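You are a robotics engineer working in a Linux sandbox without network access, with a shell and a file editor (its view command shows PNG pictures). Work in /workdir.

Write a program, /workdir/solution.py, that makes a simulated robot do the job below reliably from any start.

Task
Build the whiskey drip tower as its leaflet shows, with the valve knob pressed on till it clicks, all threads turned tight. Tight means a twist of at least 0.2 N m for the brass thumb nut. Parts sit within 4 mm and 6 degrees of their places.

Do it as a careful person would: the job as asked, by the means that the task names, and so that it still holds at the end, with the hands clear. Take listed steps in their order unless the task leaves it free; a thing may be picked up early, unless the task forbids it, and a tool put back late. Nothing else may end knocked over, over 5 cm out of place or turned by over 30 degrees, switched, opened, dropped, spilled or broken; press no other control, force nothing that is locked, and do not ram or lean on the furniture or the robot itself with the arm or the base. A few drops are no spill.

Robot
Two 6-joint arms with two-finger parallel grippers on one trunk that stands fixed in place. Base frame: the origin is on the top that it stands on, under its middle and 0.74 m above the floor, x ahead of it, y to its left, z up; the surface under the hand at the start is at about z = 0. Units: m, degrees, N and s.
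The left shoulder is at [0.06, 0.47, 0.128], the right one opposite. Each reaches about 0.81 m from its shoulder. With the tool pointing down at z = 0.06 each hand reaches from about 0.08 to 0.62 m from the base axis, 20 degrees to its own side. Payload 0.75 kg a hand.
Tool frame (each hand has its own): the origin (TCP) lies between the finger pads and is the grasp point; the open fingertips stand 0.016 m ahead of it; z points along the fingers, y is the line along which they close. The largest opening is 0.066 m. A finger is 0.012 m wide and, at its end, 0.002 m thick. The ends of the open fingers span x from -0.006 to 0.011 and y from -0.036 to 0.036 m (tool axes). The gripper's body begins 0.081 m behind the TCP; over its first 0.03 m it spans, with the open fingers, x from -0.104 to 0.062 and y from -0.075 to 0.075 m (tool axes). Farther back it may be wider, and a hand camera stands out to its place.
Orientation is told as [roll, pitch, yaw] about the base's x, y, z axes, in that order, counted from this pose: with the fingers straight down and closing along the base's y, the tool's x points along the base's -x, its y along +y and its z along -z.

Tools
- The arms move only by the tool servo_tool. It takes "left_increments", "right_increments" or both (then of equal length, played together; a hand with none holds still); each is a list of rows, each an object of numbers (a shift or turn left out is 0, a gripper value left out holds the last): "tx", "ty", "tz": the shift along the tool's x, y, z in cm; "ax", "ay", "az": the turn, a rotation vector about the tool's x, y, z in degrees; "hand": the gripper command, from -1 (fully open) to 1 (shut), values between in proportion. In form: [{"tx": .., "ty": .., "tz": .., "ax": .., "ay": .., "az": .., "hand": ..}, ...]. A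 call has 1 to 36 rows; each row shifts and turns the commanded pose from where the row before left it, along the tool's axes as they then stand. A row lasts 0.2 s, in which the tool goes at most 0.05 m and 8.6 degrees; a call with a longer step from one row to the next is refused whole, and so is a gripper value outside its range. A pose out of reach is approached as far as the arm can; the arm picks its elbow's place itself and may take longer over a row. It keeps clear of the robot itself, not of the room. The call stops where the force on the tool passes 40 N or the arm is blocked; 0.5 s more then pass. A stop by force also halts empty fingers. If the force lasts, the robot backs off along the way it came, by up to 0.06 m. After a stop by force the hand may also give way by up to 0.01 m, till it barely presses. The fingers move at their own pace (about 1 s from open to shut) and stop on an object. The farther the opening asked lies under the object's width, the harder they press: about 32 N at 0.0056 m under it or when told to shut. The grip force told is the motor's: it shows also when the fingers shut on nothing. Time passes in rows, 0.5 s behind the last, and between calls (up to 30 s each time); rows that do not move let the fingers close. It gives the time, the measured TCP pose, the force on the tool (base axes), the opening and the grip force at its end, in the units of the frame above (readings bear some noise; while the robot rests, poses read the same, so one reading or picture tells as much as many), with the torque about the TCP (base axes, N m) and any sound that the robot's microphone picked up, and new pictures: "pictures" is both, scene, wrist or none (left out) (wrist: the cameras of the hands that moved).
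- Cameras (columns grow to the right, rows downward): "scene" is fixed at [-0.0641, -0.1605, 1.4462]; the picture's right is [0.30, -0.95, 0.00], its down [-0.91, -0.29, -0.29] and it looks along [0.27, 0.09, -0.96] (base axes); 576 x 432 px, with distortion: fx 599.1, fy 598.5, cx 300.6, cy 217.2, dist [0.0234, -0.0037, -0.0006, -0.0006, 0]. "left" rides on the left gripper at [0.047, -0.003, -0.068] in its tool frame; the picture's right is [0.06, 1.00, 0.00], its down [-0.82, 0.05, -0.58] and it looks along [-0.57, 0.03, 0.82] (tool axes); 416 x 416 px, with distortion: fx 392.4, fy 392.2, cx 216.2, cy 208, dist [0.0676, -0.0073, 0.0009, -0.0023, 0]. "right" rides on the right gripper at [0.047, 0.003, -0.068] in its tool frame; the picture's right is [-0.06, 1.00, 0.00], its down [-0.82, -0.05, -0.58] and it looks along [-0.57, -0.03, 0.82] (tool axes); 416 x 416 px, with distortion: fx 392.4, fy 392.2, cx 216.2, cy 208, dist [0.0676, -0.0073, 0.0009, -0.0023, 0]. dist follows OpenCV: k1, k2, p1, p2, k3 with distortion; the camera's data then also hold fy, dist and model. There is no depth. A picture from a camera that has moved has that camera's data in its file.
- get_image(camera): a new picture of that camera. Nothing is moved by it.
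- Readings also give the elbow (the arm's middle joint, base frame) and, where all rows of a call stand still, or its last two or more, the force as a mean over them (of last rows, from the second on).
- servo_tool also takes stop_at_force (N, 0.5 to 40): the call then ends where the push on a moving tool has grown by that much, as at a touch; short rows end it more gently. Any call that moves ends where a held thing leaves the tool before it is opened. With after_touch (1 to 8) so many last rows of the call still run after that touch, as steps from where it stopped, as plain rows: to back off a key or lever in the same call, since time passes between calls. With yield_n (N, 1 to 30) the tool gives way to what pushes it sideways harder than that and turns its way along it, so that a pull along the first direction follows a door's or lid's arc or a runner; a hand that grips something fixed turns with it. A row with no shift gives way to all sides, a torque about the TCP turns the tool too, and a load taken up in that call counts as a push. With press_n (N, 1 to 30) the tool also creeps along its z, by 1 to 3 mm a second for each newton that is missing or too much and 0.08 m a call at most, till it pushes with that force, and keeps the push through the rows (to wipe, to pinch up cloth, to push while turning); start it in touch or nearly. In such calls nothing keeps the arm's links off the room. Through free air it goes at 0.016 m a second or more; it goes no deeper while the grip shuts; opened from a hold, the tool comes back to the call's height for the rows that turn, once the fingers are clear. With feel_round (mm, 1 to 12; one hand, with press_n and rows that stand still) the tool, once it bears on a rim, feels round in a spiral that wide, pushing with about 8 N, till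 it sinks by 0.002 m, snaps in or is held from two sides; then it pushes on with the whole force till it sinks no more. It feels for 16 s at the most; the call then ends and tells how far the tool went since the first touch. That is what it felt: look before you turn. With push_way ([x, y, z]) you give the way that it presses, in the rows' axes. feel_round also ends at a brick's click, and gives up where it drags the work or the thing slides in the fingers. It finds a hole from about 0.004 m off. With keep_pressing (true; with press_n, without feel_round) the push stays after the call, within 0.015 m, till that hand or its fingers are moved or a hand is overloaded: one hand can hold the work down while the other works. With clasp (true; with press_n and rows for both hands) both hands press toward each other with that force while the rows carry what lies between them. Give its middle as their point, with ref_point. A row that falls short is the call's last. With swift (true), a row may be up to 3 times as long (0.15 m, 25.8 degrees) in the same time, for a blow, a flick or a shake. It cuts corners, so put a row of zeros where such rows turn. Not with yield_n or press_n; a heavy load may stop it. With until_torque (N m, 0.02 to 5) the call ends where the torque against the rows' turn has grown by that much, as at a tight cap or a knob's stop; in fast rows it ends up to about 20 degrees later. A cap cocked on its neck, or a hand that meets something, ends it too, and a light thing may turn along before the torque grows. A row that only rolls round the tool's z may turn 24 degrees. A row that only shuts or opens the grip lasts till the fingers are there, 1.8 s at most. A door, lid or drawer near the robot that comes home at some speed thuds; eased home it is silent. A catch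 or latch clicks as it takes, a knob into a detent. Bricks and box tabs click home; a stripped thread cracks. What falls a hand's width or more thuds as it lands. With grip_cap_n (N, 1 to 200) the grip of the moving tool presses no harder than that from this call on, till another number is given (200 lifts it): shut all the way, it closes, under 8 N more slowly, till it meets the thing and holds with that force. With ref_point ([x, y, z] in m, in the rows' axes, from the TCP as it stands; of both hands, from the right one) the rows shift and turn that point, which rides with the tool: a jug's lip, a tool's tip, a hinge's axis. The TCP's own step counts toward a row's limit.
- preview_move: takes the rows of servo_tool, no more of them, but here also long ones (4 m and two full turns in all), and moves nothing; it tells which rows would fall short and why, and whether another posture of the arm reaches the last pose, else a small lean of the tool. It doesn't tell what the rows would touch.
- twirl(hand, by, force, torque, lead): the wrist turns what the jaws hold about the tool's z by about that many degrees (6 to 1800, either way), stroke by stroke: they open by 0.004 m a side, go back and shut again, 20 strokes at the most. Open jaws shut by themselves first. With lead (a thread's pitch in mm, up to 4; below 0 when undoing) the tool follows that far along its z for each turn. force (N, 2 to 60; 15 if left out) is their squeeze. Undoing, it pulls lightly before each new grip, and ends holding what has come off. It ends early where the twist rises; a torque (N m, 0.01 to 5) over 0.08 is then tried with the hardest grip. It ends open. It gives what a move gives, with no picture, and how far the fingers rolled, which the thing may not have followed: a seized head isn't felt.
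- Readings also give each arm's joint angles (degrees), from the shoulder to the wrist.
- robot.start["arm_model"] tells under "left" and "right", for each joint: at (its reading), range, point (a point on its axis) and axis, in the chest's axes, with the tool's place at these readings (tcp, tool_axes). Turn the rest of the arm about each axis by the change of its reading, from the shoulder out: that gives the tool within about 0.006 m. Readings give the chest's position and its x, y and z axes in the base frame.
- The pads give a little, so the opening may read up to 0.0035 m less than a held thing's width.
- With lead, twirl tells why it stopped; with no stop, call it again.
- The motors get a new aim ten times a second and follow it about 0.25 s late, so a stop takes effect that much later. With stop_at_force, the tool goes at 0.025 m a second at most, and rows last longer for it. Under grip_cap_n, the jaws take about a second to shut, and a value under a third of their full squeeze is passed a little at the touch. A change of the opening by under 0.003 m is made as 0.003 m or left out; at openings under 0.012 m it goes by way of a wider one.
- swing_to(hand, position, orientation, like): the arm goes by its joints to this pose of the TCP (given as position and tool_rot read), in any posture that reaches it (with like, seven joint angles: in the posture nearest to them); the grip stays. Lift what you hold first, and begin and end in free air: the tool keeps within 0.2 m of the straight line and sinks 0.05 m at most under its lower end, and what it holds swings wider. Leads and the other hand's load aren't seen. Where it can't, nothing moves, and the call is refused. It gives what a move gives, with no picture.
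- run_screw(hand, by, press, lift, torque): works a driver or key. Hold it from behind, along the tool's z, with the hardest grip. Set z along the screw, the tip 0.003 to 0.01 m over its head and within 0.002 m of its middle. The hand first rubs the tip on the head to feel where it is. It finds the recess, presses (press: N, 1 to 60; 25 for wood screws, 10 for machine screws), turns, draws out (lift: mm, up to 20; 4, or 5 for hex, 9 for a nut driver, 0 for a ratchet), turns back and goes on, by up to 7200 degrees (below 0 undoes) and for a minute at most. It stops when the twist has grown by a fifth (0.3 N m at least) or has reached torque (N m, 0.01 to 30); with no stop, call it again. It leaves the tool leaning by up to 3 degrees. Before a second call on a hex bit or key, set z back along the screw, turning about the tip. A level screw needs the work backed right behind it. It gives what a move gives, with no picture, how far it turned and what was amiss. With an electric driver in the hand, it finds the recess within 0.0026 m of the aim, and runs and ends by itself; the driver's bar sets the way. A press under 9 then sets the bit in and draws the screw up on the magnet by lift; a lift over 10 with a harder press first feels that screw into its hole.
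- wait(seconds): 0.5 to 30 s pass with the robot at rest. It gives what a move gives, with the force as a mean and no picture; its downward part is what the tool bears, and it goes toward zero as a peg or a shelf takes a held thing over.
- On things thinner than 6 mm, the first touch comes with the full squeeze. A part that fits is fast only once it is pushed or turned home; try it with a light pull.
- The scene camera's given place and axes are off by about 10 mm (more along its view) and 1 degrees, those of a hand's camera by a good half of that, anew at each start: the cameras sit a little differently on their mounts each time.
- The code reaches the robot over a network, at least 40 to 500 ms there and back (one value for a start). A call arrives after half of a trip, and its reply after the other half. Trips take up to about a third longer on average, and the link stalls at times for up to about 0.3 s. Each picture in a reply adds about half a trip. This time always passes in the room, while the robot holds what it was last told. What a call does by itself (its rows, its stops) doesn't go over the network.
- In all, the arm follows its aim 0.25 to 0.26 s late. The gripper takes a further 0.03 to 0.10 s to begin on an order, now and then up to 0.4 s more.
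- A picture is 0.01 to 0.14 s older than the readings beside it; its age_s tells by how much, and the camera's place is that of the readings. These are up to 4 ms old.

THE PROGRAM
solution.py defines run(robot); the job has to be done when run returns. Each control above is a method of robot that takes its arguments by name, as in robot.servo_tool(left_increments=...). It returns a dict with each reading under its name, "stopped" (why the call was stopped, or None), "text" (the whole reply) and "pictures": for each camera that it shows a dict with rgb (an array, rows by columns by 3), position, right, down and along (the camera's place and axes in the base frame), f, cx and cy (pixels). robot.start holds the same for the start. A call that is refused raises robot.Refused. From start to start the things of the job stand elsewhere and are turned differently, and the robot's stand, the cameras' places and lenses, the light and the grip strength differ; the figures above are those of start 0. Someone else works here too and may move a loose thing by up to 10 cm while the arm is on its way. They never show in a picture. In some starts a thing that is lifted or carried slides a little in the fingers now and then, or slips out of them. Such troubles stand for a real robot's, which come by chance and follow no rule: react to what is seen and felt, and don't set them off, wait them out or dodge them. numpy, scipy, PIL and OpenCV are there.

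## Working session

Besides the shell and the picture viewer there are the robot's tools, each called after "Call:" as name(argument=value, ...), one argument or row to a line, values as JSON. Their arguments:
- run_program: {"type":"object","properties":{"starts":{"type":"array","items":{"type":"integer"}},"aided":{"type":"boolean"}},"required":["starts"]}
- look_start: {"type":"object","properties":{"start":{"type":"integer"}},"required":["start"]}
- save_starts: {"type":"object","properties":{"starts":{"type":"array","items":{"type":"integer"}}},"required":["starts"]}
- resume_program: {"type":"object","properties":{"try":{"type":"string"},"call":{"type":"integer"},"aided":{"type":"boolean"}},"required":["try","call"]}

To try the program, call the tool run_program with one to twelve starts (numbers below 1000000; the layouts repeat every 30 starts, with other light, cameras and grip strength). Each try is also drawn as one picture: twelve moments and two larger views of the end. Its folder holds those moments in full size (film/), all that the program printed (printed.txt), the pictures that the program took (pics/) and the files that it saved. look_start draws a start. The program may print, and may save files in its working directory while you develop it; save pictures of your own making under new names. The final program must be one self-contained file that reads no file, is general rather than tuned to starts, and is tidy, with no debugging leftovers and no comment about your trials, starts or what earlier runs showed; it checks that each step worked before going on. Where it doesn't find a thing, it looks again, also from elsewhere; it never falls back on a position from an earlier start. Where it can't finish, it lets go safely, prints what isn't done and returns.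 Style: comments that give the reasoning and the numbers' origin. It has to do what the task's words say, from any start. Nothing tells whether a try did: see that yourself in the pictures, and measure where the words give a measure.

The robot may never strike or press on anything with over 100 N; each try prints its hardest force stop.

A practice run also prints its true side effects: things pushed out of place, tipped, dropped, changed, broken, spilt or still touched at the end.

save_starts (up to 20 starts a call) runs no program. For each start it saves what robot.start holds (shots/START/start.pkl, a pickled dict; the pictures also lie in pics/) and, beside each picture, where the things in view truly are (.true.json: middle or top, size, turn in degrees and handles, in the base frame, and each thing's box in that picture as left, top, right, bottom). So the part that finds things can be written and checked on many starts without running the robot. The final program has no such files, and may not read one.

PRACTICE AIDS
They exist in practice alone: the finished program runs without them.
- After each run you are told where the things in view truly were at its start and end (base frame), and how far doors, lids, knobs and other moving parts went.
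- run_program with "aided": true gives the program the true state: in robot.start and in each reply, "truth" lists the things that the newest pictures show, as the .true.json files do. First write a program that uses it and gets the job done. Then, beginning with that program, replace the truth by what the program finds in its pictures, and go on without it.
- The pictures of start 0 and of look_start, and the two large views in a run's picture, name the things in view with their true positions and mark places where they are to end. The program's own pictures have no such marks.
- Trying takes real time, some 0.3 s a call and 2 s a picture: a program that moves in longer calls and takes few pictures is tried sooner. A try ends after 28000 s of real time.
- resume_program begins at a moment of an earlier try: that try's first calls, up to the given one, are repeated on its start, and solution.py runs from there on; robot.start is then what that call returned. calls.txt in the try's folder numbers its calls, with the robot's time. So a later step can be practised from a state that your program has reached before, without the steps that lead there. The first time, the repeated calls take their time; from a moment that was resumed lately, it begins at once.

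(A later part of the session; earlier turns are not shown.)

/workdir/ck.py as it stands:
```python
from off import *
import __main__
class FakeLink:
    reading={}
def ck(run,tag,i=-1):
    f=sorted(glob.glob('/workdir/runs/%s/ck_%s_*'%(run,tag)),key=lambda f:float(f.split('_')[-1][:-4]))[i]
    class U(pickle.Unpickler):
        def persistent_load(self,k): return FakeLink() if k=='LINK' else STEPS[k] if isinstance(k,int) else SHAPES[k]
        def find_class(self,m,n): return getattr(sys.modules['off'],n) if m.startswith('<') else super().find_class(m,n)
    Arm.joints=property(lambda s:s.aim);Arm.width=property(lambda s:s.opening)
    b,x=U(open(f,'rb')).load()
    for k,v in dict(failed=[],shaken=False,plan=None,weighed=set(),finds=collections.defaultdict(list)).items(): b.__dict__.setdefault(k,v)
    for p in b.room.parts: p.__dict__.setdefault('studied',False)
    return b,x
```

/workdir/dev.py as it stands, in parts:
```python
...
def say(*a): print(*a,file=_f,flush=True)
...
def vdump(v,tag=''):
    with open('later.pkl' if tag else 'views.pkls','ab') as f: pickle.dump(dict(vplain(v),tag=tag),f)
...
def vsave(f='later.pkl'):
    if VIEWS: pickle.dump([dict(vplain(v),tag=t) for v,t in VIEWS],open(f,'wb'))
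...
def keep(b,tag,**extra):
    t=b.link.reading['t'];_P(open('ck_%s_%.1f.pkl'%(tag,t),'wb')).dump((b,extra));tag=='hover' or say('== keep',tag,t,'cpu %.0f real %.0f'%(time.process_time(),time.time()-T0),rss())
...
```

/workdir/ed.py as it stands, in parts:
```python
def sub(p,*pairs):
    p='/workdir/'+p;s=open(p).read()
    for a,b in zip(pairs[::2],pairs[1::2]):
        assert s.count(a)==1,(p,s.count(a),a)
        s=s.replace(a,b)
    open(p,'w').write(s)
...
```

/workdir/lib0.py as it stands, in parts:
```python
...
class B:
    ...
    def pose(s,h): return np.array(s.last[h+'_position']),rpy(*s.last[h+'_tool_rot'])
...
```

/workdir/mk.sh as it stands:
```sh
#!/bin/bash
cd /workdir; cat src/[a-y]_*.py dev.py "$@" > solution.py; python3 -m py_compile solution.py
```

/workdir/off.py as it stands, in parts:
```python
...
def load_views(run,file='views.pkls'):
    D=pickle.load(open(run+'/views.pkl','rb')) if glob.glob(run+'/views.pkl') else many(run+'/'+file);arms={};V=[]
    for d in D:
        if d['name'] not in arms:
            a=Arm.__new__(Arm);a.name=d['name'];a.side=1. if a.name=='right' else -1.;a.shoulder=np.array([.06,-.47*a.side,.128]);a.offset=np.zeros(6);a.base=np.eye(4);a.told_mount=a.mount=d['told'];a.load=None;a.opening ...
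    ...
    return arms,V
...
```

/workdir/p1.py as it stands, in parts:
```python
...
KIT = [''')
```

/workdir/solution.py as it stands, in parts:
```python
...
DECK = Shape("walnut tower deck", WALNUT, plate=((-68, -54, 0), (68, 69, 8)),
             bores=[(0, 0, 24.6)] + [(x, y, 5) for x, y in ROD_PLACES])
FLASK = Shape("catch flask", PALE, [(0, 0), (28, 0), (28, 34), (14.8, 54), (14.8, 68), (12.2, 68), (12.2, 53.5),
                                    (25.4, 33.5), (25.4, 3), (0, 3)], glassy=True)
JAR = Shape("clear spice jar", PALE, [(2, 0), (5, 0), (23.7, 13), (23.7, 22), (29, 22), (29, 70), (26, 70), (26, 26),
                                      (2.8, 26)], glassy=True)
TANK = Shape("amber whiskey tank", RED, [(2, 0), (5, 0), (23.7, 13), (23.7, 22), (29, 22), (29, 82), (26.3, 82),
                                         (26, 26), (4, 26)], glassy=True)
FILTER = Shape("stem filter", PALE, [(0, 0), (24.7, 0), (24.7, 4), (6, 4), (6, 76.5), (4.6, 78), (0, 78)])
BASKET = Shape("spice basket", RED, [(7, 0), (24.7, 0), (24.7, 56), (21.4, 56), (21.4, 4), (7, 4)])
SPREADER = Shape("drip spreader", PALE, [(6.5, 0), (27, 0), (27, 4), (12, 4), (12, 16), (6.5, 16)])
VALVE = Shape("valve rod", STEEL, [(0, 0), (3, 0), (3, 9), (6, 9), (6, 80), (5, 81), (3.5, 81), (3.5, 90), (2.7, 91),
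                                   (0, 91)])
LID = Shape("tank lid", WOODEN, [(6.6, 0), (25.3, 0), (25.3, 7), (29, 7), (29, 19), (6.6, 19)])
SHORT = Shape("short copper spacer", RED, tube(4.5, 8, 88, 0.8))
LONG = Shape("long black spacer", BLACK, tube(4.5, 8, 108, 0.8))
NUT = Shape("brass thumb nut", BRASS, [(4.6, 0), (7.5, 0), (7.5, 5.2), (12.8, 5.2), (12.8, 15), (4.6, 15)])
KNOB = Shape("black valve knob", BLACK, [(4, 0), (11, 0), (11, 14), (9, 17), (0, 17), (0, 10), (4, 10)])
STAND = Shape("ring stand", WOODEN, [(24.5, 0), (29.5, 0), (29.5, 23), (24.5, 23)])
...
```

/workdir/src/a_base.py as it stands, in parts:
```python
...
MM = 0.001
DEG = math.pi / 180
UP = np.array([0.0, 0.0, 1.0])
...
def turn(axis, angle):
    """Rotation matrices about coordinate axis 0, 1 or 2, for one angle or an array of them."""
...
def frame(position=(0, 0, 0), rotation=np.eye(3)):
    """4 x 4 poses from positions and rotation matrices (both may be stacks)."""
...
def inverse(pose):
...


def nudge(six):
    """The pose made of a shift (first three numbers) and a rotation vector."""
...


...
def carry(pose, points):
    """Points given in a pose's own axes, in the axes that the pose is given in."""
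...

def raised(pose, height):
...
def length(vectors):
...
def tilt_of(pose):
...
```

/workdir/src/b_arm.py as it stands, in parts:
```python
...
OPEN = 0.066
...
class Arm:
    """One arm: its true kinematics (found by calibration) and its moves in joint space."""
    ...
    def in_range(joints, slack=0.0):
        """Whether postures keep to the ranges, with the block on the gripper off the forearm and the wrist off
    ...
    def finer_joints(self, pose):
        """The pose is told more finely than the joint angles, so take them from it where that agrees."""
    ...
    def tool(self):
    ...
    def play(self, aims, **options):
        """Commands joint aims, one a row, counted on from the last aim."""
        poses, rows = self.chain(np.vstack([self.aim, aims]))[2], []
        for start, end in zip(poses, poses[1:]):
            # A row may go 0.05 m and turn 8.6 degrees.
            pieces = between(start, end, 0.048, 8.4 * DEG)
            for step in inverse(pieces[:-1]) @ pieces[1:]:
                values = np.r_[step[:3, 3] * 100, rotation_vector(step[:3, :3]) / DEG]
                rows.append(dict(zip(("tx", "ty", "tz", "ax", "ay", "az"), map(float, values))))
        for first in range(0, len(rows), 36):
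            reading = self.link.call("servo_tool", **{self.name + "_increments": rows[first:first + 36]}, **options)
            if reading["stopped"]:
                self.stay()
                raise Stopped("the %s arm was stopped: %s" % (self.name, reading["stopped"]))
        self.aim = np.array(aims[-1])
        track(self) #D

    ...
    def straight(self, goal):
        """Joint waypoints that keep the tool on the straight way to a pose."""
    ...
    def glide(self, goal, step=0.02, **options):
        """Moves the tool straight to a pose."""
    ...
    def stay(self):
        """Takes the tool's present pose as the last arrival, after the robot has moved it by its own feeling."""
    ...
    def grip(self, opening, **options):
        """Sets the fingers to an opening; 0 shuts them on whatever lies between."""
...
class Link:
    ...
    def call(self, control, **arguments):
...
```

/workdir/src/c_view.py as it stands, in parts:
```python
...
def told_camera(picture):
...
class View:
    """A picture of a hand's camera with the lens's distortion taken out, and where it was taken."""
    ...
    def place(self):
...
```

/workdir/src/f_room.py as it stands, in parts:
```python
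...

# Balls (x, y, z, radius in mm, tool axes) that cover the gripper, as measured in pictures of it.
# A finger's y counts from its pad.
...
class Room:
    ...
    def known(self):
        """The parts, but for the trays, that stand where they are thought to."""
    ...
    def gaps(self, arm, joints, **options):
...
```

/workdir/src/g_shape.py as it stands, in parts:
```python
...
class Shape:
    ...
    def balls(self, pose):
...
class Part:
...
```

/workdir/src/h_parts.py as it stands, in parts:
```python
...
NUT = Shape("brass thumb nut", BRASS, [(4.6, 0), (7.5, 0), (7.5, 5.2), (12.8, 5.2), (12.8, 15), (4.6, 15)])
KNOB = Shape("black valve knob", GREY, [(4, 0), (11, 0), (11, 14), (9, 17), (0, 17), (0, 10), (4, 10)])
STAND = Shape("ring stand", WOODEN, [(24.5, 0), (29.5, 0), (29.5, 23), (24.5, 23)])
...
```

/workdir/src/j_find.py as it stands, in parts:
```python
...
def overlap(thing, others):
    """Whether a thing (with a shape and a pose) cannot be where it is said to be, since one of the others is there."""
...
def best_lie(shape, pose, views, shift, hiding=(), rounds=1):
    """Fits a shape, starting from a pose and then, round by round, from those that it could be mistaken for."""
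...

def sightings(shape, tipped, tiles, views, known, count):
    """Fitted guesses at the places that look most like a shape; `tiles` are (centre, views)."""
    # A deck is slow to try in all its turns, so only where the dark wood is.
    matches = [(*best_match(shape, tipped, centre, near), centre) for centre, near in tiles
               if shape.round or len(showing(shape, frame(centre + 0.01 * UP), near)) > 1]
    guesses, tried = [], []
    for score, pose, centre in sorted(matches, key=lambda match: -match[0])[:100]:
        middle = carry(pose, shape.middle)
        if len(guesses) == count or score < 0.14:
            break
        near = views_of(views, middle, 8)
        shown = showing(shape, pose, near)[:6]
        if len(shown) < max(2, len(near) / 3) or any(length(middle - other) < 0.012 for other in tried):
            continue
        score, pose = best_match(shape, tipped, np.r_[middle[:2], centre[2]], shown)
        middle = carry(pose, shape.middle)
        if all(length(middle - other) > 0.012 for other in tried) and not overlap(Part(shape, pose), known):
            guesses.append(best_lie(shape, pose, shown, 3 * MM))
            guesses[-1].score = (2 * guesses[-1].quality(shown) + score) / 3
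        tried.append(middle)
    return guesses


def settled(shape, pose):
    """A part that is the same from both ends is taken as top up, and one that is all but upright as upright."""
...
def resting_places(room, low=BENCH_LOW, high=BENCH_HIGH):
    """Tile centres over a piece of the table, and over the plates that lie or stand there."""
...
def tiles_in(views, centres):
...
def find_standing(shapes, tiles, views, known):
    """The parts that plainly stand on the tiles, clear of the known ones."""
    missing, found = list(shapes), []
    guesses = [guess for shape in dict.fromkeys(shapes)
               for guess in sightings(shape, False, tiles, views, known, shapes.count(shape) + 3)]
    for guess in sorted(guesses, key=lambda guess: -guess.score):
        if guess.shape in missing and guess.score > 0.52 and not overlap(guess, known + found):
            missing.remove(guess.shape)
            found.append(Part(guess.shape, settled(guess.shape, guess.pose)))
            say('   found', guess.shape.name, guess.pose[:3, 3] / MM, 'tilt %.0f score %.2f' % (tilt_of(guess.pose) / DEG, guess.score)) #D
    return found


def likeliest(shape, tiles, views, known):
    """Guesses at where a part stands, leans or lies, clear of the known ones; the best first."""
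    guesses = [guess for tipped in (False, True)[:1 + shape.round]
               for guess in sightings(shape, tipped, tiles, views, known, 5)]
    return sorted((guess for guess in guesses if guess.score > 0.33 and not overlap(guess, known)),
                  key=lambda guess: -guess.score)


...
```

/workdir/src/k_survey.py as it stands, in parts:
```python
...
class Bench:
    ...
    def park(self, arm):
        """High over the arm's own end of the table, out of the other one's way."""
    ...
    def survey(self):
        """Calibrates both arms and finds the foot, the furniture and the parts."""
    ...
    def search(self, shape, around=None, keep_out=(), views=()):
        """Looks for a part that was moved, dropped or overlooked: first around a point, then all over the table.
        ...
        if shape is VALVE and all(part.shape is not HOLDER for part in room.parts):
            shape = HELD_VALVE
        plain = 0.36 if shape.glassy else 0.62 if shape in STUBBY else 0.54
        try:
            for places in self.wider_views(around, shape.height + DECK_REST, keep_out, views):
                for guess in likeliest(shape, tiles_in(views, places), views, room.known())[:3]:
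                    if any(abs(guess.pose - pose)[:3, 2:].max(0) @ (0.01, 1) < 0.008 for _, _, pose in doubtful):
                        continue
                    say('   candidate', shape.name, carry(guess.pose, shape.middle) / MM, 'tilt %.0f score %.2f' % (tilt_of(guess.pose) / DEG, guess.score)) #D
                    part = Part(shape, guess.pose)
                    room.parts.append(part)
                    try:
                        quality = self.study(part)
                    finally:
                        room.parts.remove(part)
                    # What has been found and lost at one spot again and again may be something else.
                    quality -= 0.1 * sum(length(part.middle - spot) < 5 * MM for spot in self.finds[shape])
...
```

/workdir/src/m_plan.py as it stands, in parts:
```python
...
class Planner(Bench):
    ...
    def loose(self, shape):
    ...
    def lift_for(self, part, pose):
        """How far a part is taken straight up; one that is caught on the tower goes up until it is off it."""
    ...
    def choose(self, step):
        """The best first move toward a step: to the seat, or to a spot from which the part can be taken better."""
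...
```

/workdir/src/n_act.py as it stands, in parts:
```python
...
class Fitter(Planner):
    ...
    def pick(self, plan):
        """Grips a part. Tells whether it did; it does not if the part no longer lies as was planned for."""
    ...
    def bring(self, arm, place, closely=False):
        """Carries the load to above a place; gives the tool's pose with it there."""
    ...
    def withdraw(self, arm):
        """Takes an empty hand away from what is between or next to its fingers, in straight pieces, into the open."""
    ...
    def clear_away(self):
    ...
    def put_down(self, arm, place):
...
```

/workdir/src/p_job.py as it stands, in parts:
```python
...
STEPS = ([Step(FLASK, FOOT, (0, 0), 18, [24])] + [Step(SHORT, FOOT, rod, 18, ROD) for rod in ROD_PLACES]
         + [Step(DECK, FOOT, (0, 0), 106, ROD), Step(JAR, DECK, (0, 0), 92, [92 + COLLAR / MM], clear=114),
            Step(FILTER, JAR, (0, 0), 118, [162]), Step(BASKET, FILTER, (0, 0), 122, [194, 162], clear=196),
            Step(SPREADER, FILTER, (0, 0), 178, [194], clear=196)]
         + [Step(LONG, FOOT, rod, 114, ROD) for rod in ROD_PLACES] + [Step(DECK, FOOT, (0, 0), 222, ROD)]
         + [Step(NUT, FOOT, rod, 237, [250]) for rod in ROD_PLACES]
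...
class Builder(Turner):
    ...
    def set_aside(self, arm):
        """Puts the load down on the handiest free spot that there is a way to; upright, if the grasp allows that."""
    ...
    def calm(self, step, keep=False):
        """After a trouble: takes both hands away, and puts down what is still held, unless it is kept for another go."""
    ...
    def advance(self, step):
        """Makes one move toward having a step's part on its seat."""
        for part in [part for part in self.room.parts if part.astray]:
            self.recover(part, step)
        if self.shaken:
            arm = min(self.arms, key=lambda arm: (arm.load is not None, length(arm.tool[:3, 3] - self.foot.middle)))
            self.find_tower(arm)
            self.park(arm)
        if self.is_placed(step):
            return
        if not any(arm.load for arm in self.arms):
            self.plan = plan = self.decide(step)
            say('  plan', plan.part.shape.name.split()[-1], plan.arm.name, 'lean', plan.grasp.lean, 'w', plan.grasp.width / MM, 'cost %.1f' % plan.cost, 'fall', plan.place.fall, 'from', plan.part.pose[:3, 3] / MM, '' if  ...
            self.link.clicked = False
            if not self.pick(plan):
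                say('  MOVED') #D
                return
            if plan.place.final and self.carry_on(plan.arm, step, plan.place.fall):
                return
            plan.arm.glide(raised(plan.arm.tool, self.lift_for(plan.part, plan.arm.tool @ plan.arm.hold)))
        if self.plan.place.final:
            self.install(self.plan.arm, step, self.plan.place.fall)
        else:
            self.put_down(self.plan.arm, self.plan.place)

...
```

```bash
cd /workdir && cp job_drop.py job_drop_old.py && cat > job_drop.py <<'EOF'
TRUE=[]
def look2(self):
    r=self.link.robot.get_image(camera=self.name);picture=r["pictures"][self.name]
    t=r.get('truth');TRUE.append(t['things'] if isinstance(t,dict) and 'things' in t else t)
    return View(picture,self,self.finer_joints(told_camera(picture)@inverse(self.told_mount)))
Arm.look=look2
def truth_of(b,part,near):
    nm={'black valve knob':'valve knob'}.get(part.shape.name,part.shape.name);c={}
    for T in TRUE:
        for t in T or []:
            if t['name']==nm and 'centre' in t and all(length(p.middle-t['centre'])>.012 for p in b.room.parts if p is not part and p.shape is part.shape): c[tuple(t['centre'])]=t
    return min(c.values(),key=lambda t:length(t['centre']-near),default=None)
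def regain(b,part,step):
    TRUE.clear();t0=b.link.reading['t'];around=part.middle
    try: found=b.search(part.shape,part.middle)
    except Trouble:
        t=truth_of(b,part,around);say('  LOST',t and (t['centre'],t['tilt']));keep(b,'lost',part=part,truth=t);b.room.parts.remove(part);raise
    part.pose,part.astray,part.studied=found.pose,False,found.studied
    t=truth_of(b,part,part.middle)
    say('  FOUND',part.middle/MM,'tilt %.0f'%(tilt_of(part.pose)/DEG),t and ('true d %.1f tilt %.0f'%(length(part.middle-t['centre'])/MM,t['tilt'])),'dt %.0f'%(b.link.reading['t']-t0))
    keep(b,'found',part=part,truth=t)
def run1(robot):
    n=int(os.getcwd().split('_start')[-1]);rng=np.random.default_rng(n+500)
    b=Builder(robot);b.survey();vsave('views.pkl');VIEWS.clear();keep(b,'done')
    shapes=[NUT,NUT,KNOB,LID,SPREADER,VALVE,FILTER,BASKET,SHORT,SHORT,LONG,LONG,FLASK,JAR,TANK,DECK]
    done=set()
    for k in rng.permutation(len(shapes))[:COUNT]:
        sh=shapes[k];step=[s for s in STEPS if s.shape is sh][0];say('STEP',k,sh.name,'t=%.0f'%b.link.reading['t']);b.failed=[]
        try:
            b.clear_away()
            hide=[p for p in b.loose(sh) if p in done]
            b.loose=lambda s:[p for p in b.room.parts if p.shape is s and not p.fitted and p not in hide]
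            plan=b.choose(step);part,arm=plan.part,plan.arm;done.add(part)
            if not b.pick(plan): say('  NOPICK');regain(b,part,step) if part.astray else 0;continue
            start=part.middle
            arm.glide(raised(arm.tool,rng.uniform(.035,.09)))
            for i in range(30):
                m=carry(arm.tool@arm.hold,sh.middle);ang=rng.uniform(*((15,70) if sh in STUBBY else (3,10) if sh is DECK else (8,35)))*DEG*(1-i/40)
                goal=frame(m+np.r_[rng.normal(size=2)*.008,0])@nudge(np.r_[0,0,0,ang*turn(2,rng.uniform(0,7))[:,0]])@frame(-m)@arm.tool;path=arm.straight(goal)
                if arm.in_range(path).all() and abs(path[-1]-arm.joints).max()<1.6 and b.room.gaps(arm,path,load_balls=sh.balls(arm.hold)).min()>.004: arm.glide(goal);break
            p=arm.tool@arm.hold
            rows=[dict(zip(('tx','ty','tz'),map(float,.3*UP@arm.tool[:3,:3])),hand=float(np.clip(1-2*(arm.grasp.width+.003)/OPEN,-1,1)))]*4
            b.link.call('servo_tool',**{arm.name+'_increments':rows});arm.stay();arm.load=None
            part.pose=frame(p[:3,3]*(1,1,0));part.astray=True;arm.grip(min(OPEN,arm.grasp.width+.008));b.withdraw(arm);b.park(arm)
            say('  DROP',sh.name,start/MM)
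        except Trouble as e:
            say('  EARLY TROUBLE',e);b.__dict__.pop('loose',0)
            with contextlib.suppress(Trouble): b.calm(step)
            if any(a.load for a in b.arms): break
            continue
        del b.loose
        for i in range(7):
          plan=None
          try:
            for p in [p for p in b.room.parts if p.astray]: regain(b,p,step)
            b.loose=lambda s:[part]
            b.clear_away();plan=b.choose(step);arm=plan.arm;del b.loose
            say('  plan',plan.part.shape.name.split()[-1],arm.name,'lean',plan.grasp.lean,'w',plan.grasp.width/MM,'cost %.1f'%plan.cost,'' if plan.place.final else ('RELAY',plan.place.pose[:3,3]/MM,round(tilt_of(plan.place.pose)/DEG)))
            if not b.pick(plan):
                say('  MOVED',part.astray);continue
            arm.glide(raised(arm.tool,b.lift_for(plan.part,arm.tool@arm.hold)))
            if plan.place.final:
                b.bring(arm,plan.place,True);t=truth_of(b,part,carry(arm.tool@arm.hold,sh.middle))
                say('  GOOD',t and 'd %.1f tilt %.1f / %.1f'%(length(carry(arm.tool@arm.hold,sh.middle)-t['centre'])/MM,t['tilt'],tilt_of(arm.tool@arm.hold)/DEG));b.set_aside(arm);break
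            b.put_down(arm,plan.place)
          except Trouble as e:
            say('  TROUBLE',e);b.__dict__.pop('loose',0);keep(b,'trouble')
            if plan: b.failed.append(plan)
            for i in range(2):
                with contextlib.suppress(Trouble): b.calm(step);break
            if any(a.load for a in b.arms): return
            if part not in b.room.parts: break
        b.room.unseen=[]
COUNT=8
EOF
./mk.sh job_drop.py; python3 chk.py | tail -30; cat o1.txt o2.txt
```

```text
undefined side top
undefined x top
undefined y top
undefined z top
undefined radius top
undefined back top
undefined point top
undefined heading top
undefined width top
undefined rod top
unused local marks paced
unused local elbow arm_balls
unused local wrist arm_balls
unused local upper arm_balls
unused local pad arm_solids
unused local centre bands
unused local around views_of
unused local pivot other_lies
unused local angle find_foot
unused local tray find_trays
unused local y find_slab
unused local leans grasps
unused local spot choose
unused local setting choose
unused local onward choose
unused local trouble build
unknown attrs ['GRAIN', 'Refused', 'as_matrix', 'as_rotvec', 'cholesky', 'default_rng', 'detectAndCompute', 'distance', 'elements', 'get_image', 'inv', 'knnMatch', 'norm', 'normal', 'pt', 'queryIdx', 'random', 'reduce', 'solve', 'start', 'svd', 'trainIdx', 'x']
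unused []
lines 2784 long 15
```

```bash
cd /workdir && sleep 240; cat o1.txt o2.txt; ps aux | grep t47 | head -3
```

```text
046_start114 48s []  | jar [ 399. -351.   43.] t0 s0.58 d0
046_start115 43s ['valve rod in its holder']  | knob [ 488. -102.   10.] t91 s0.72 d1
046_start116 45s []  | holder [ 491. -272.   54.] t0 s0.59 d0
046_start117 44s []  | holder [ 494. -275.   54.] t0 s0.58 d0
046_start118 41s []  | flask [ 325. -264.   43.] t0 s0.56 d0 | holder [ 489. -266.   54.] t0 s0.55 d0
046_start119 44s []  | jar [ 527. -413.   43.] t0 s0.56 d0 | holder [ 490. -265.   54.] t0 s0.52 d0
041_start101 46s []  | nut [196. 339.   6.] t0 s0.70 d5 | holder [ 492. -267.   53.] t0 s0.58 d0
041_start102 42s []  | nut [215. 318.   7.] t8 s0.68 d90 | basket [ 338. -481.   30.] t0 s0.67 d3 | jar [ 447. -172.   43.] t0 s0.59 d0 | holder [ 493. -260.   54.] t0 s0.57 d0
041_start104 43s ['clear spice jar']  | lid [ 590. -293.    8.] t0 s0.59 d0 | holder [ 495. -269.   54.] t0 s0.59 d0
041_start105 43s []  | holder [ 492. -268.   54.] t0 s0.56 d0
041_start106 43s []  | holder [ 492. -266.   55.] t0 s0.58 d0
041_start108 45s []  | holder [ 496. -269.   54.] t0 s0.56 d0
agent     9419  0.0  0.0   4320  2676 ?        S    03:53   0:00 grep t47
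```

```bash
cd /workdir && ls runs/041_start102 | grep -v ck_ ; grep -E "found|nut" runs/041_start102/log.txt | head -30; ls shots | tr '\n' ' '; cat o1.txt o2.txt | tail -n +7 | grep -v "^041_start10[1-8]"
```

```text
dbg
log.txt
printed.txt
solution.py
views.pkl
   found stem filter [106.58 -25.31   0.95] tilt 0 score 0.75
   found black valve knob [ 502.44 -400.85    8.57] tilt 9 score 0.74
   found tank lid [ 316.23 -335.22    7.5 ] tilt 1 score 0.71
   found walnut tower deck [430.44 213.57  19.99] tilt 0 score 0.70
   found short copper spacer [258.06 281.81   8.08] tilt 0 score 0.70
   found drip spreader [ 163.84 -280.59    0.65] tilt 0 score 0.70
   found short copper spacer [254.26 181.43   7.71] tilt 0 score 0.69
   found ring stand [ 391.14 -161.61    8.35] tilt 0 score 0.69
   found brass thumb nut [319.96 154.8    7.63] tilt 1 score 0.68
   found brass thumb nut [133.83 275.84   1.97] tilt 6 score 0.68
   found walnut tower deck [435.89 365.37  20.5 ] tilt 0 score 0.67
   found ring stand [ 392.86 -261.7     8.03] tilt 0 score 0.66
   found long black spacer [306.97 254.27   8.31] tilt 0 score 0.65
   found long black spacer [305.35 204.65   8.11] tilt 0 score 0.64
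   found amber whiskey tank [246.78  16.58   0.09] tilt 0 score 0.63
   found long black spacer [308.76 304.39   8.21] tilt 0 score 0.61
   found catch flask [ 664.82 -220.85    0.74] tilt 1 score 0.59
   found short copper spacer [256.15 231.56   7.32] tilt 0 score 0.57
   found valve rod in its holder [ 492.59 -260.06    7.08] tilt 0 score 0.55
   found spice basket [ 338.51 -481.84   -0.66] tilt 0 score 0.55
   found clear spice jar [ 447.26 -171.74    7.96] tilt 0 score 0.52
   found brass thumb nut [507.24 311.56  10.59] tilt 74 score 0.50
STEP 4 walnut tower deck t=565
   found long black spacer [304.12 204.65   9.15] tilt 0 score 0.67
STEP 12 walnut tower deck t=1434
STEP 13 brass thumb nut t=1645
  plan nut left lean 44 w 25.6 cost 0.2 fall 0.0 from [133.83 275.84   1.97] 
   nut [0.04 0.2  0.66] z 237.6 gap 7.8 0.66 0.69
   nut [-0.36  0.04  0.09] z 237.7 gap 7.8 0.69 0.64
   nut [ 0.16  0.04 -0.53] z 237.2 gap 7.3 0.70 0.66
0 1 10 11 12 13 14 15 16 17 18 19 2 20 21 22 23 24 25 26 27 28 29 3 30 31 32 33 34 35 36 37 38 39 4 5 6 7 8 9 
```

```bash
cd /workdir && pkill -f t47.py; cat ed.py; cat > e25.py <<'EOF'
from ed import *
sub('j_find','def sightings(shape, tipped, tiles, views, known, count):','def sightings(shape, tipped, tiles, views, known, count, rounds):')
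sub('j_find','best_lie(shape, pose, shown, 3 * MM))','best_lie(shape, pose, shown, 3 * MM, rounds=rounds))')
sub('j_find','shapes.count(shape) + 3)]','shapes.count(shape) + 3, rounds=0)]')
sub('j_find','views, known, 5)]','views, known, 5, rounds=1)]')
sub('j_find','guess.score > 0.52','guess.score > 0.48')
EOF
PYTHONPATH=. python3 e25.py; cat > t70.py <<'EOF'
from ck import *
for r in sys.argv[1:]:
    b,_=ck(r,'done',0);arms,V=load_views('runs/'+r);old=b.room.parts;b.room.parts=[b.foot];t=time.time()
    shapes=KIT+[STAND]*2;tiles=tiles_in(V,resting_places(b.room));known=b.room.known()
    G=[g for s in dict.fromkeys(shapes) for g in sightings(s,False,tiles,V,known,shapes.count(s)+3,0)]
    missing,found,o,nxt=list(shapes),[],'',[]
    for g in sorted(G,key=lambda g:-g.score):
        if overlap(g,known+found): continue
        if g.shape in missing and g.score>.4:
            missing.remove(g.shape);p=Part(g.shape,settled(g.shape,g.pose));found.append(p)
            d=min([length(q.middle-p.middle) for q in old if q.shape is p.shape],default=0)
            if d>2.5*MM and p.shape is not STAND or g.score<.55 or tilt_of(p.pose)>6*DEG: o+=' | %s %s t%.0f s%.2f d%.0f'%(p.shape.name.split()[-1],(p.middle/MM).round(),tilt_of(p.pose)/DEG,g.score,d/MM)
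        elif g.score>.42: nxt.append(g)
    print(r,[m.name for m in missing],o,'|| false',[(g.shape.name.split()[-1],round(float(g.score),2)) for g in nxt if not overlap(g,found)],flush=True)
EOF
export OMP_NUM_THREADS=1; (python3 t70.py $(ls runs | grep -E '^(046|049)_') > o1.txt 2>&1 &) ; (python3 t70.py $(ls runs | grep -E '^(047|041)_') > o2.txt 2>&1 &) ; cat src/c_view.py src/d_cal.py
```

```text
def sub(p,*pairs):
    p='/workdir/'+p;s=open(p).read()
    for a,b in zip(pairs[::2],pairs[1::2]):
        assert s.count(a)==1,(p,s.count(a),a)
        s=s.replace(a,b)
    open(p,'w').write(s)
def cut(p,a,b,new):
    p='/workdir/'+p;s=open(p).read();i=s.index(a);j=s.index(b,i+1) if b else len(s)
    open(p,'w').write(s[:i]+new+s[j:])


# ---------------------------------------------------------------- pictures

def told_camera(picture):
    axes = np.array([picture["right"], picture["down"], picture["along"]], float).T
    left, _, right = np.linalg.svd(axes)
    return frame(picture["position"], left @ right)


# The corners of a finger (tool axes; y counts from its pad).
FINGER_CORNERS = np.array([(side * x, y, z) for side in (-1, 1) for x, y, z in (
    (6, 0, 17), (6, 3, 17), (12, 0, 0), (12, 9, 0), (17, 3, -20), (17, 19, -20), (24, 6, -45), (24, 27, -45))]) * MM


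EDGE_FLOOR = 0.05   # change of log colour over a pixel; grain and wood texture stay about at this
SHADE_SCATTER = (0.35, 0.22, 0.05)      # how much the shade of one part differs between pictures
MAP_RIM = 40        # empty pixels around an edge map, so that a shifted outline never runs off it


class View:
    """A picture of a hand's camera with the lens's distortion taken out, and where it was taken."""

    def __init__(self, picture, arm, joints):
        self.focal = np.array([picture["f"], picture.get("fy", picture["f"])])
        self.centre = np.array([picture["cx"], picture["cy"]])
        lens = np.array([[self.focal[0], 0, self.centre[0]], [0, self.focal[1], self.centre[1]], [0, 0, 1]])
        self.size = np.array(picture["rgb"].shape[1::-1])
        maps = cv2.initUndistortRectifyMap(lens, np.array(picture.get("dist", np.zeros(5)), float), None,
                                           lens, tuple(self.size), cv2.CV_32FC1)
        self.rgb = cv2.remap(np.asarray(picture["rgb"], np.uint8), *maps, cv2.INTER_CUBIC,
                             borderMode=cv2.BORDER_REPLICATE)
        self.arm, self.joints, self.opening = arm, joints, arm.width
        self.place()

    def place(self):
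        self.tool = self.arm.tool_at(self.joints)
        self.pose = self.tool @ self.arm.mount

    @property
    def eye(self):
        return self.pose[:3, 3]

    def project(self, points):
        local = (np.asarray(points, float) - self.eye) @ self.pose[:3, :3]
        return local[..., :2] / np.maximum(local[..., 2:], 1e-3) * self.focal + self.centre

    def bearings(self, pixels):
        """Directions through pixels, in the camera's axes."""
        flat = (np.asarray(pixels, float) - self.centre) / self.focal
        return np.concatenate([flat, np.ones(flat.shape[:-1] + (1,))], -1)

    def soft(self):
        """Log colours, in which an edge is as strong in shade as in light."""
        return cv2.GaussianBlur(np.log(self.rgb.astype(np.float32) + 20), (0, 0), 0.7)

    def wood(self):
        """The colour of the table, which fills the redder part of any picture."""
        colours = self.soft[::6, ::6].reshape(-1, 3)
        redness = colours[:, 0] - colours[:, 2]
        return np.median(colours[redness > np.percentile(redness, 90) - 0.2], 0)

    def unhidden(self):
        """Where the hand's own fingers are not in the picture."""
        mask = np.ones(self.size[::-1], np.uint8)
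        mask[:4] = mask[-4:] = mask[:, :4] = mask[:, -4:] = 0
        for side in (1, -1):
            corners = (FINGER_CORNERS + (0, self.opening / 2, 0)) * (1, side, 1)
            pixels = self.project(carry(self.pose @ inverse(self.arm.mount), corners))
            outline = cv2.convexHull(np.round(np.clip(pixels, -4000, 4000)).astype(np.int32))
            cv2.polylines(cv2.fillConvexPoly(mask, outline, 0), [outline], True, 0, 15)
        return mask > 0

    def edge_maps(self):
        """Half-size maps, one for each of eight directions, of how well a line that way lies on an edge.

        Edges across the direction count against it, so that speckle and print come out near nothing.
        """
        slopes = np.stack([cv2.Sobel(self.soft, cv2.CV_32F, i, 1 - i, scale=1 / 8) for i in (1, 0)])
        dx, dy = np.take_along_axis(slopes, np.square(slopes).sum(0).argmax(-1)[None, ..., None], -1)[..., 0]
        thin = cv2.Canny((dx * 1e4).astype(np.int16), (dy * 1e4).astype(np.int16), 100, 100, L2gradient=True) > 0
        size = np.hypot(dx, dy)
        strength = np.clip(size / (0.6 * EDGE_FLOOR) - 0.4, 0, 1) * (thin & self.unhidden) / (size ** 2 + 1e-9)
        cosine, sine = (cv2.GaussianBlur(5 * strength * part, (0, 0), 2)[::2, ::2]
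                        for part in (dy * dy - dx * dx, -2 * dx * dy))
        angle = np.arange(8)[:, None, None] * math.pi / 4
        maps = np.clip(cosine * np.cos(angle) + sine * np.sin(angle), -0.5, 1)
        return np.pad((100 * maps).astype(np.int8), ((0, 0), (MAP_RIM, MAP_RIM), (MAP_RIM, MAP_RIM)))

    def shades(self, colours):
        """Brightness, redness and yellowness of log colours, counted from those of the table."""
        return (colours - self.wood) @ np.array([(1 / 3, 1, -0.5), (1 / 3, 0, 1), (1 / 3, -1, -0.5)], np.float32)

    @functools.lru_cache(100)
    def shade_map(self, shape):
        """A half-size map of how well within a shape's limits of shade each spot is, from 0 to 100."""
        shades = self.shades(cv2.blur(self.soft, (3, 3))[::2, ::2])
        margin = (np.minimum(shades - shape.shade[0], shape.shade[1] - shades) / SHADE_SCATTER).min(-1)
        # Closing fills in the streaks of glare on round metal.
        margin = ndimage.grey_closing(np.clip(margin, 0, 1) * self.unhidden[::2, ::2], 5)
        return np.pad((100 * margin).astype(np.int8), MAP_RIM)

    def prepared(self):
        """Works out what copies of this view can share."""
        return self if self.soft.size and self.unhidden.size else None

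    def clear_at(self, pixels):
        column, row = np.moveaxis(np.clip(np.round(pixels), 0, self.size - 1).astype(int), -1, 0)
        return self.unhidden[row, column]

    def shows(self, points):
        """Which points are in the picture. The camera lies between the pads, so they hide nothing else that does."""
        pixels = self.project(points)
        framed = ((pixels > 4) & (pixels < self.size - 5)).all(-1) & ((points - self.eye) @ self.pose[:3, 2] > 0.03)
        gripped = abs((points - self.tool[:3, 3]) @ self.tool[:3, 1]) < self.opening / 2 + 1.5 * MM
        return framed & (self.clear_at(pixels) | gripped)

    def from_above(self, centre, height, half, pitch):
        """The level plane at `height` as seen from straight above: columns along x, rows along y."""
        line = np.arange(-half, half, pitch)
        x, y = np.meshgrid(centre[0] + line, centre[1] + line)
        pixels = self.project(np.stack([x, y, np.full_like(x, height)], -1))
        return sample(self.rgb, pixels, cv2.INTER_CUBIC), self.clear_at(pixels)


def sample(image, pixels, how=cv2.INTER_LINEAR):
    return cv2.remap(image, np.asarray(pixels, np.float32), None, how, borderMode=cv2.BORDER_REPLICATE)


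# ---------------------------------------------------------------- calibration on the granite

SLAB_TOP = 0.018
SPECKLE_PITCH = 0.7 * MM    # about one pixel of a view from above the rods


def granite_in(view, centre, half, pitch=1.5 * MM):
    """Where a view shows busy texture that is paler than the wood: only the slab has that over a hand's width."""
    top, seen = view.from_above(centre, SLAB_TOP, half, pitch)
    top = np.log(top.astype(np.float32) + 20)
    grey = top.mean(-1)
    busy = cv2.GaussianBlur(abs(grey - cv2.GaussianBlur(grey, (0, 0), 2)), (0, 0), 2)
    blueness = np.diff(view.soft[::8, ::8, ::2])
    pale = cv2.GaussianBlur(top[..., 2] - top[..., 0], (0, 0), 3) > np.percentile(blueness, 15) + 0.25
    return (busy > 0.04) & pale & seen, seen


def speckles(view, centre, half=0.14):
    """SIFT features of the slab's plane around `centre`: bearings in the camera's axes, and descriptors."""
    top, seen = view.from_above(centre, SLAB_TOP, half, SPECKLE_PITCH)
    granite = cv2.resize(granite_in(view, centre, half)[0].astype(np.uint8), seen.shape[::-1])
    mask = cv2.erode(granite & seen, np.ones((5, 5), np.uint8))
    spots, descriptors = cv2.SIFT_create(contrastThreshold=0.03).detectAndCompute(
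        cv2.cvtColor(top, cv2.COLOR_RGB2GRAY), mask)
    if len(spots) < 8:
        return np.zeros((0, 3)), np.zeros((0, 128), np.float32)
    places = np.array([spot.pt for spot in spots]) * SPECKLE_PITCH - half + centre[:2]
    return view.bearings(view.project(np.c_[places, np.full(len(places), SLAB_TOP)])), descriptors


def on_slab(poses, bearings):
    rays = (poses[..., :3, :3] @ bearings[..., None])[..., 0]
    return poses[..., :2, 3] + rays[..., :2] * (SLAB_TOP - poses[..., 2, 3:]) / rays[..., 2:]


def pair_up(first, second):
    """Index pairs of descriptors that match clearly better than any other (Lowe's ratio)."""
    if min(len(first), len(second)) < 8:
        return np.zeros((0, 2), int)
    found = cv2.BFMatcher().knnMatch(first, second, k=2)
    return np.array([(a.queryIdx, a.trainIdx) for a, b in found if a.distance < 0.78 * b.distance],
                    int).reshape(-1, 2)


def calibrate(views, centre):
    """Finds each arm's joint offsets and camera mount from views of the level, speckled slab.

    The same speckle has to fall on the same spot of the slab from every view. Returns the views that
    took part, and the disagreement that is left, in metres.
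    """
    features = [speckles(view, centre) for view in views]
    pairs, bearings = [], []
    for i, j in itertools.combinations(range(len(views)), 2):
        found = pair_up(features[i][1], features[j][1])
        if len(found) < 20:
            continue
        a, b = features[i][0][found[:, 0]], features[j][0][found[:, 1]]
        _, agree = cv2.findHomography(on_slab(views[i].pose, a) / MM, on_slab(views[j].pose, b) / MM,
                                      cv2.RANSAC, 0.7)
        agree = np.flatnonzero(agree) if agree is not None else []
        if len(agree) >= 20:
            # Speckles come sorted along x, so this spreads a few over what both views show.
            chosen = agree[np.linspace(0, len(agree) - 1, 9).astype(int)]
            pairs += [(i, j)] * len(chosen)
            bearings.append(np.stack([a[chosen], b[chosen]], 1))
    if not pairs:
        raise Trouble("the views of the foot have nothing in common")
    pairs, bearings = np.array(pairs), np.concatenate(bearings)
    arms = sorted({view.arm for view in views}, key=lambda arm: arm.name)
    owner = np.array([arms.index(view.arm) for view in views])
    joints = np.array([view.joints for view in views])
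    # Expected sizes: joint offsets, the mount's and the arm base's shift and turn, and a reading's own error.
    per_arm = np.r_[np.array([0.8, 0.6, 0.6, 3, 3, 3]) * DEG, [8 * MM] * 3, [0.6 * DEG] * 3,
                    6 * MM, 6 * MM, 2 * MM, [0.25 * DEG] * 3]
    sizes = np.r_[np.tile(per_arm, len(arms)), np.full(joints.size, 0.05 * DEG)]

    def cameras(scaled):
        values = scaled * sizes
        read = joints + values[18 * len(arms):].reshape(-1, 6)
        poses = np.zeros((len(views), 4, 4))
        for number, arm in enumerate(arms):
            own = values[18 * number:18 * number + 18]
            arm.offset, arm.mount = own[:6], arm.told_mount @ nudge(own[6:12])
            arm.base = frame(arm.shoulder) @ nudge(own[12:]) @ frame(-arm.shoulder)
            poses[owner == number] = arm.tool_at(read[owner == number]) @ arm.mount
        return poses

    def gaps(scaled):
        spots = on_slab(cameras(scaled)[pairs], bearings)
        return (spots[:, 0] - spots[:, 1]).ravel()

    solution = optimize.least_squares(lambda x: np.r_[gaps(x) / (0.4 * MM), x], np.zeros(len(sizes)),
                                      loss="soft_l1", f_scale=2.0, max_nfev=30, ftol=1e-4).x
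    left_over = np.median(abs(gaps(solution)))
    for view, pose in zip(views, cameras(solution)):
        view.place()
        view.pose = pose
    return [views[i] for i in np.unique(pairs)], left_overTraceback (most recent call last):
  File "/workdir/e25.py", line 2, in <module>
    sub('j_find','def sightings(shape, tipped, tiles, views, known, count):','def sightings(shape, tipped, tiles, views, known, count, rounds):')
    ~~~^^^^^^^^^^^^^^^^^^^^^^^^^^^^^^^^^^^^^^^^^^^^^^^^^^^^^^^^^^^^^^^^^^^^^^^^^^^^^^^^^^^^^^^^^^^^^^^^^^^^^^^^^^^^^^^^^^^^^^^^^^^^^^^^^^^^^^^^^^
  File "/workdir/ed.py", line 2, in sub
    p='/workdir/'+p;s=open(p).read()
                      ~~~~^^^
FileNotFoundError: [Errno 2] No such file or directory: '/workdir/j_find'
```

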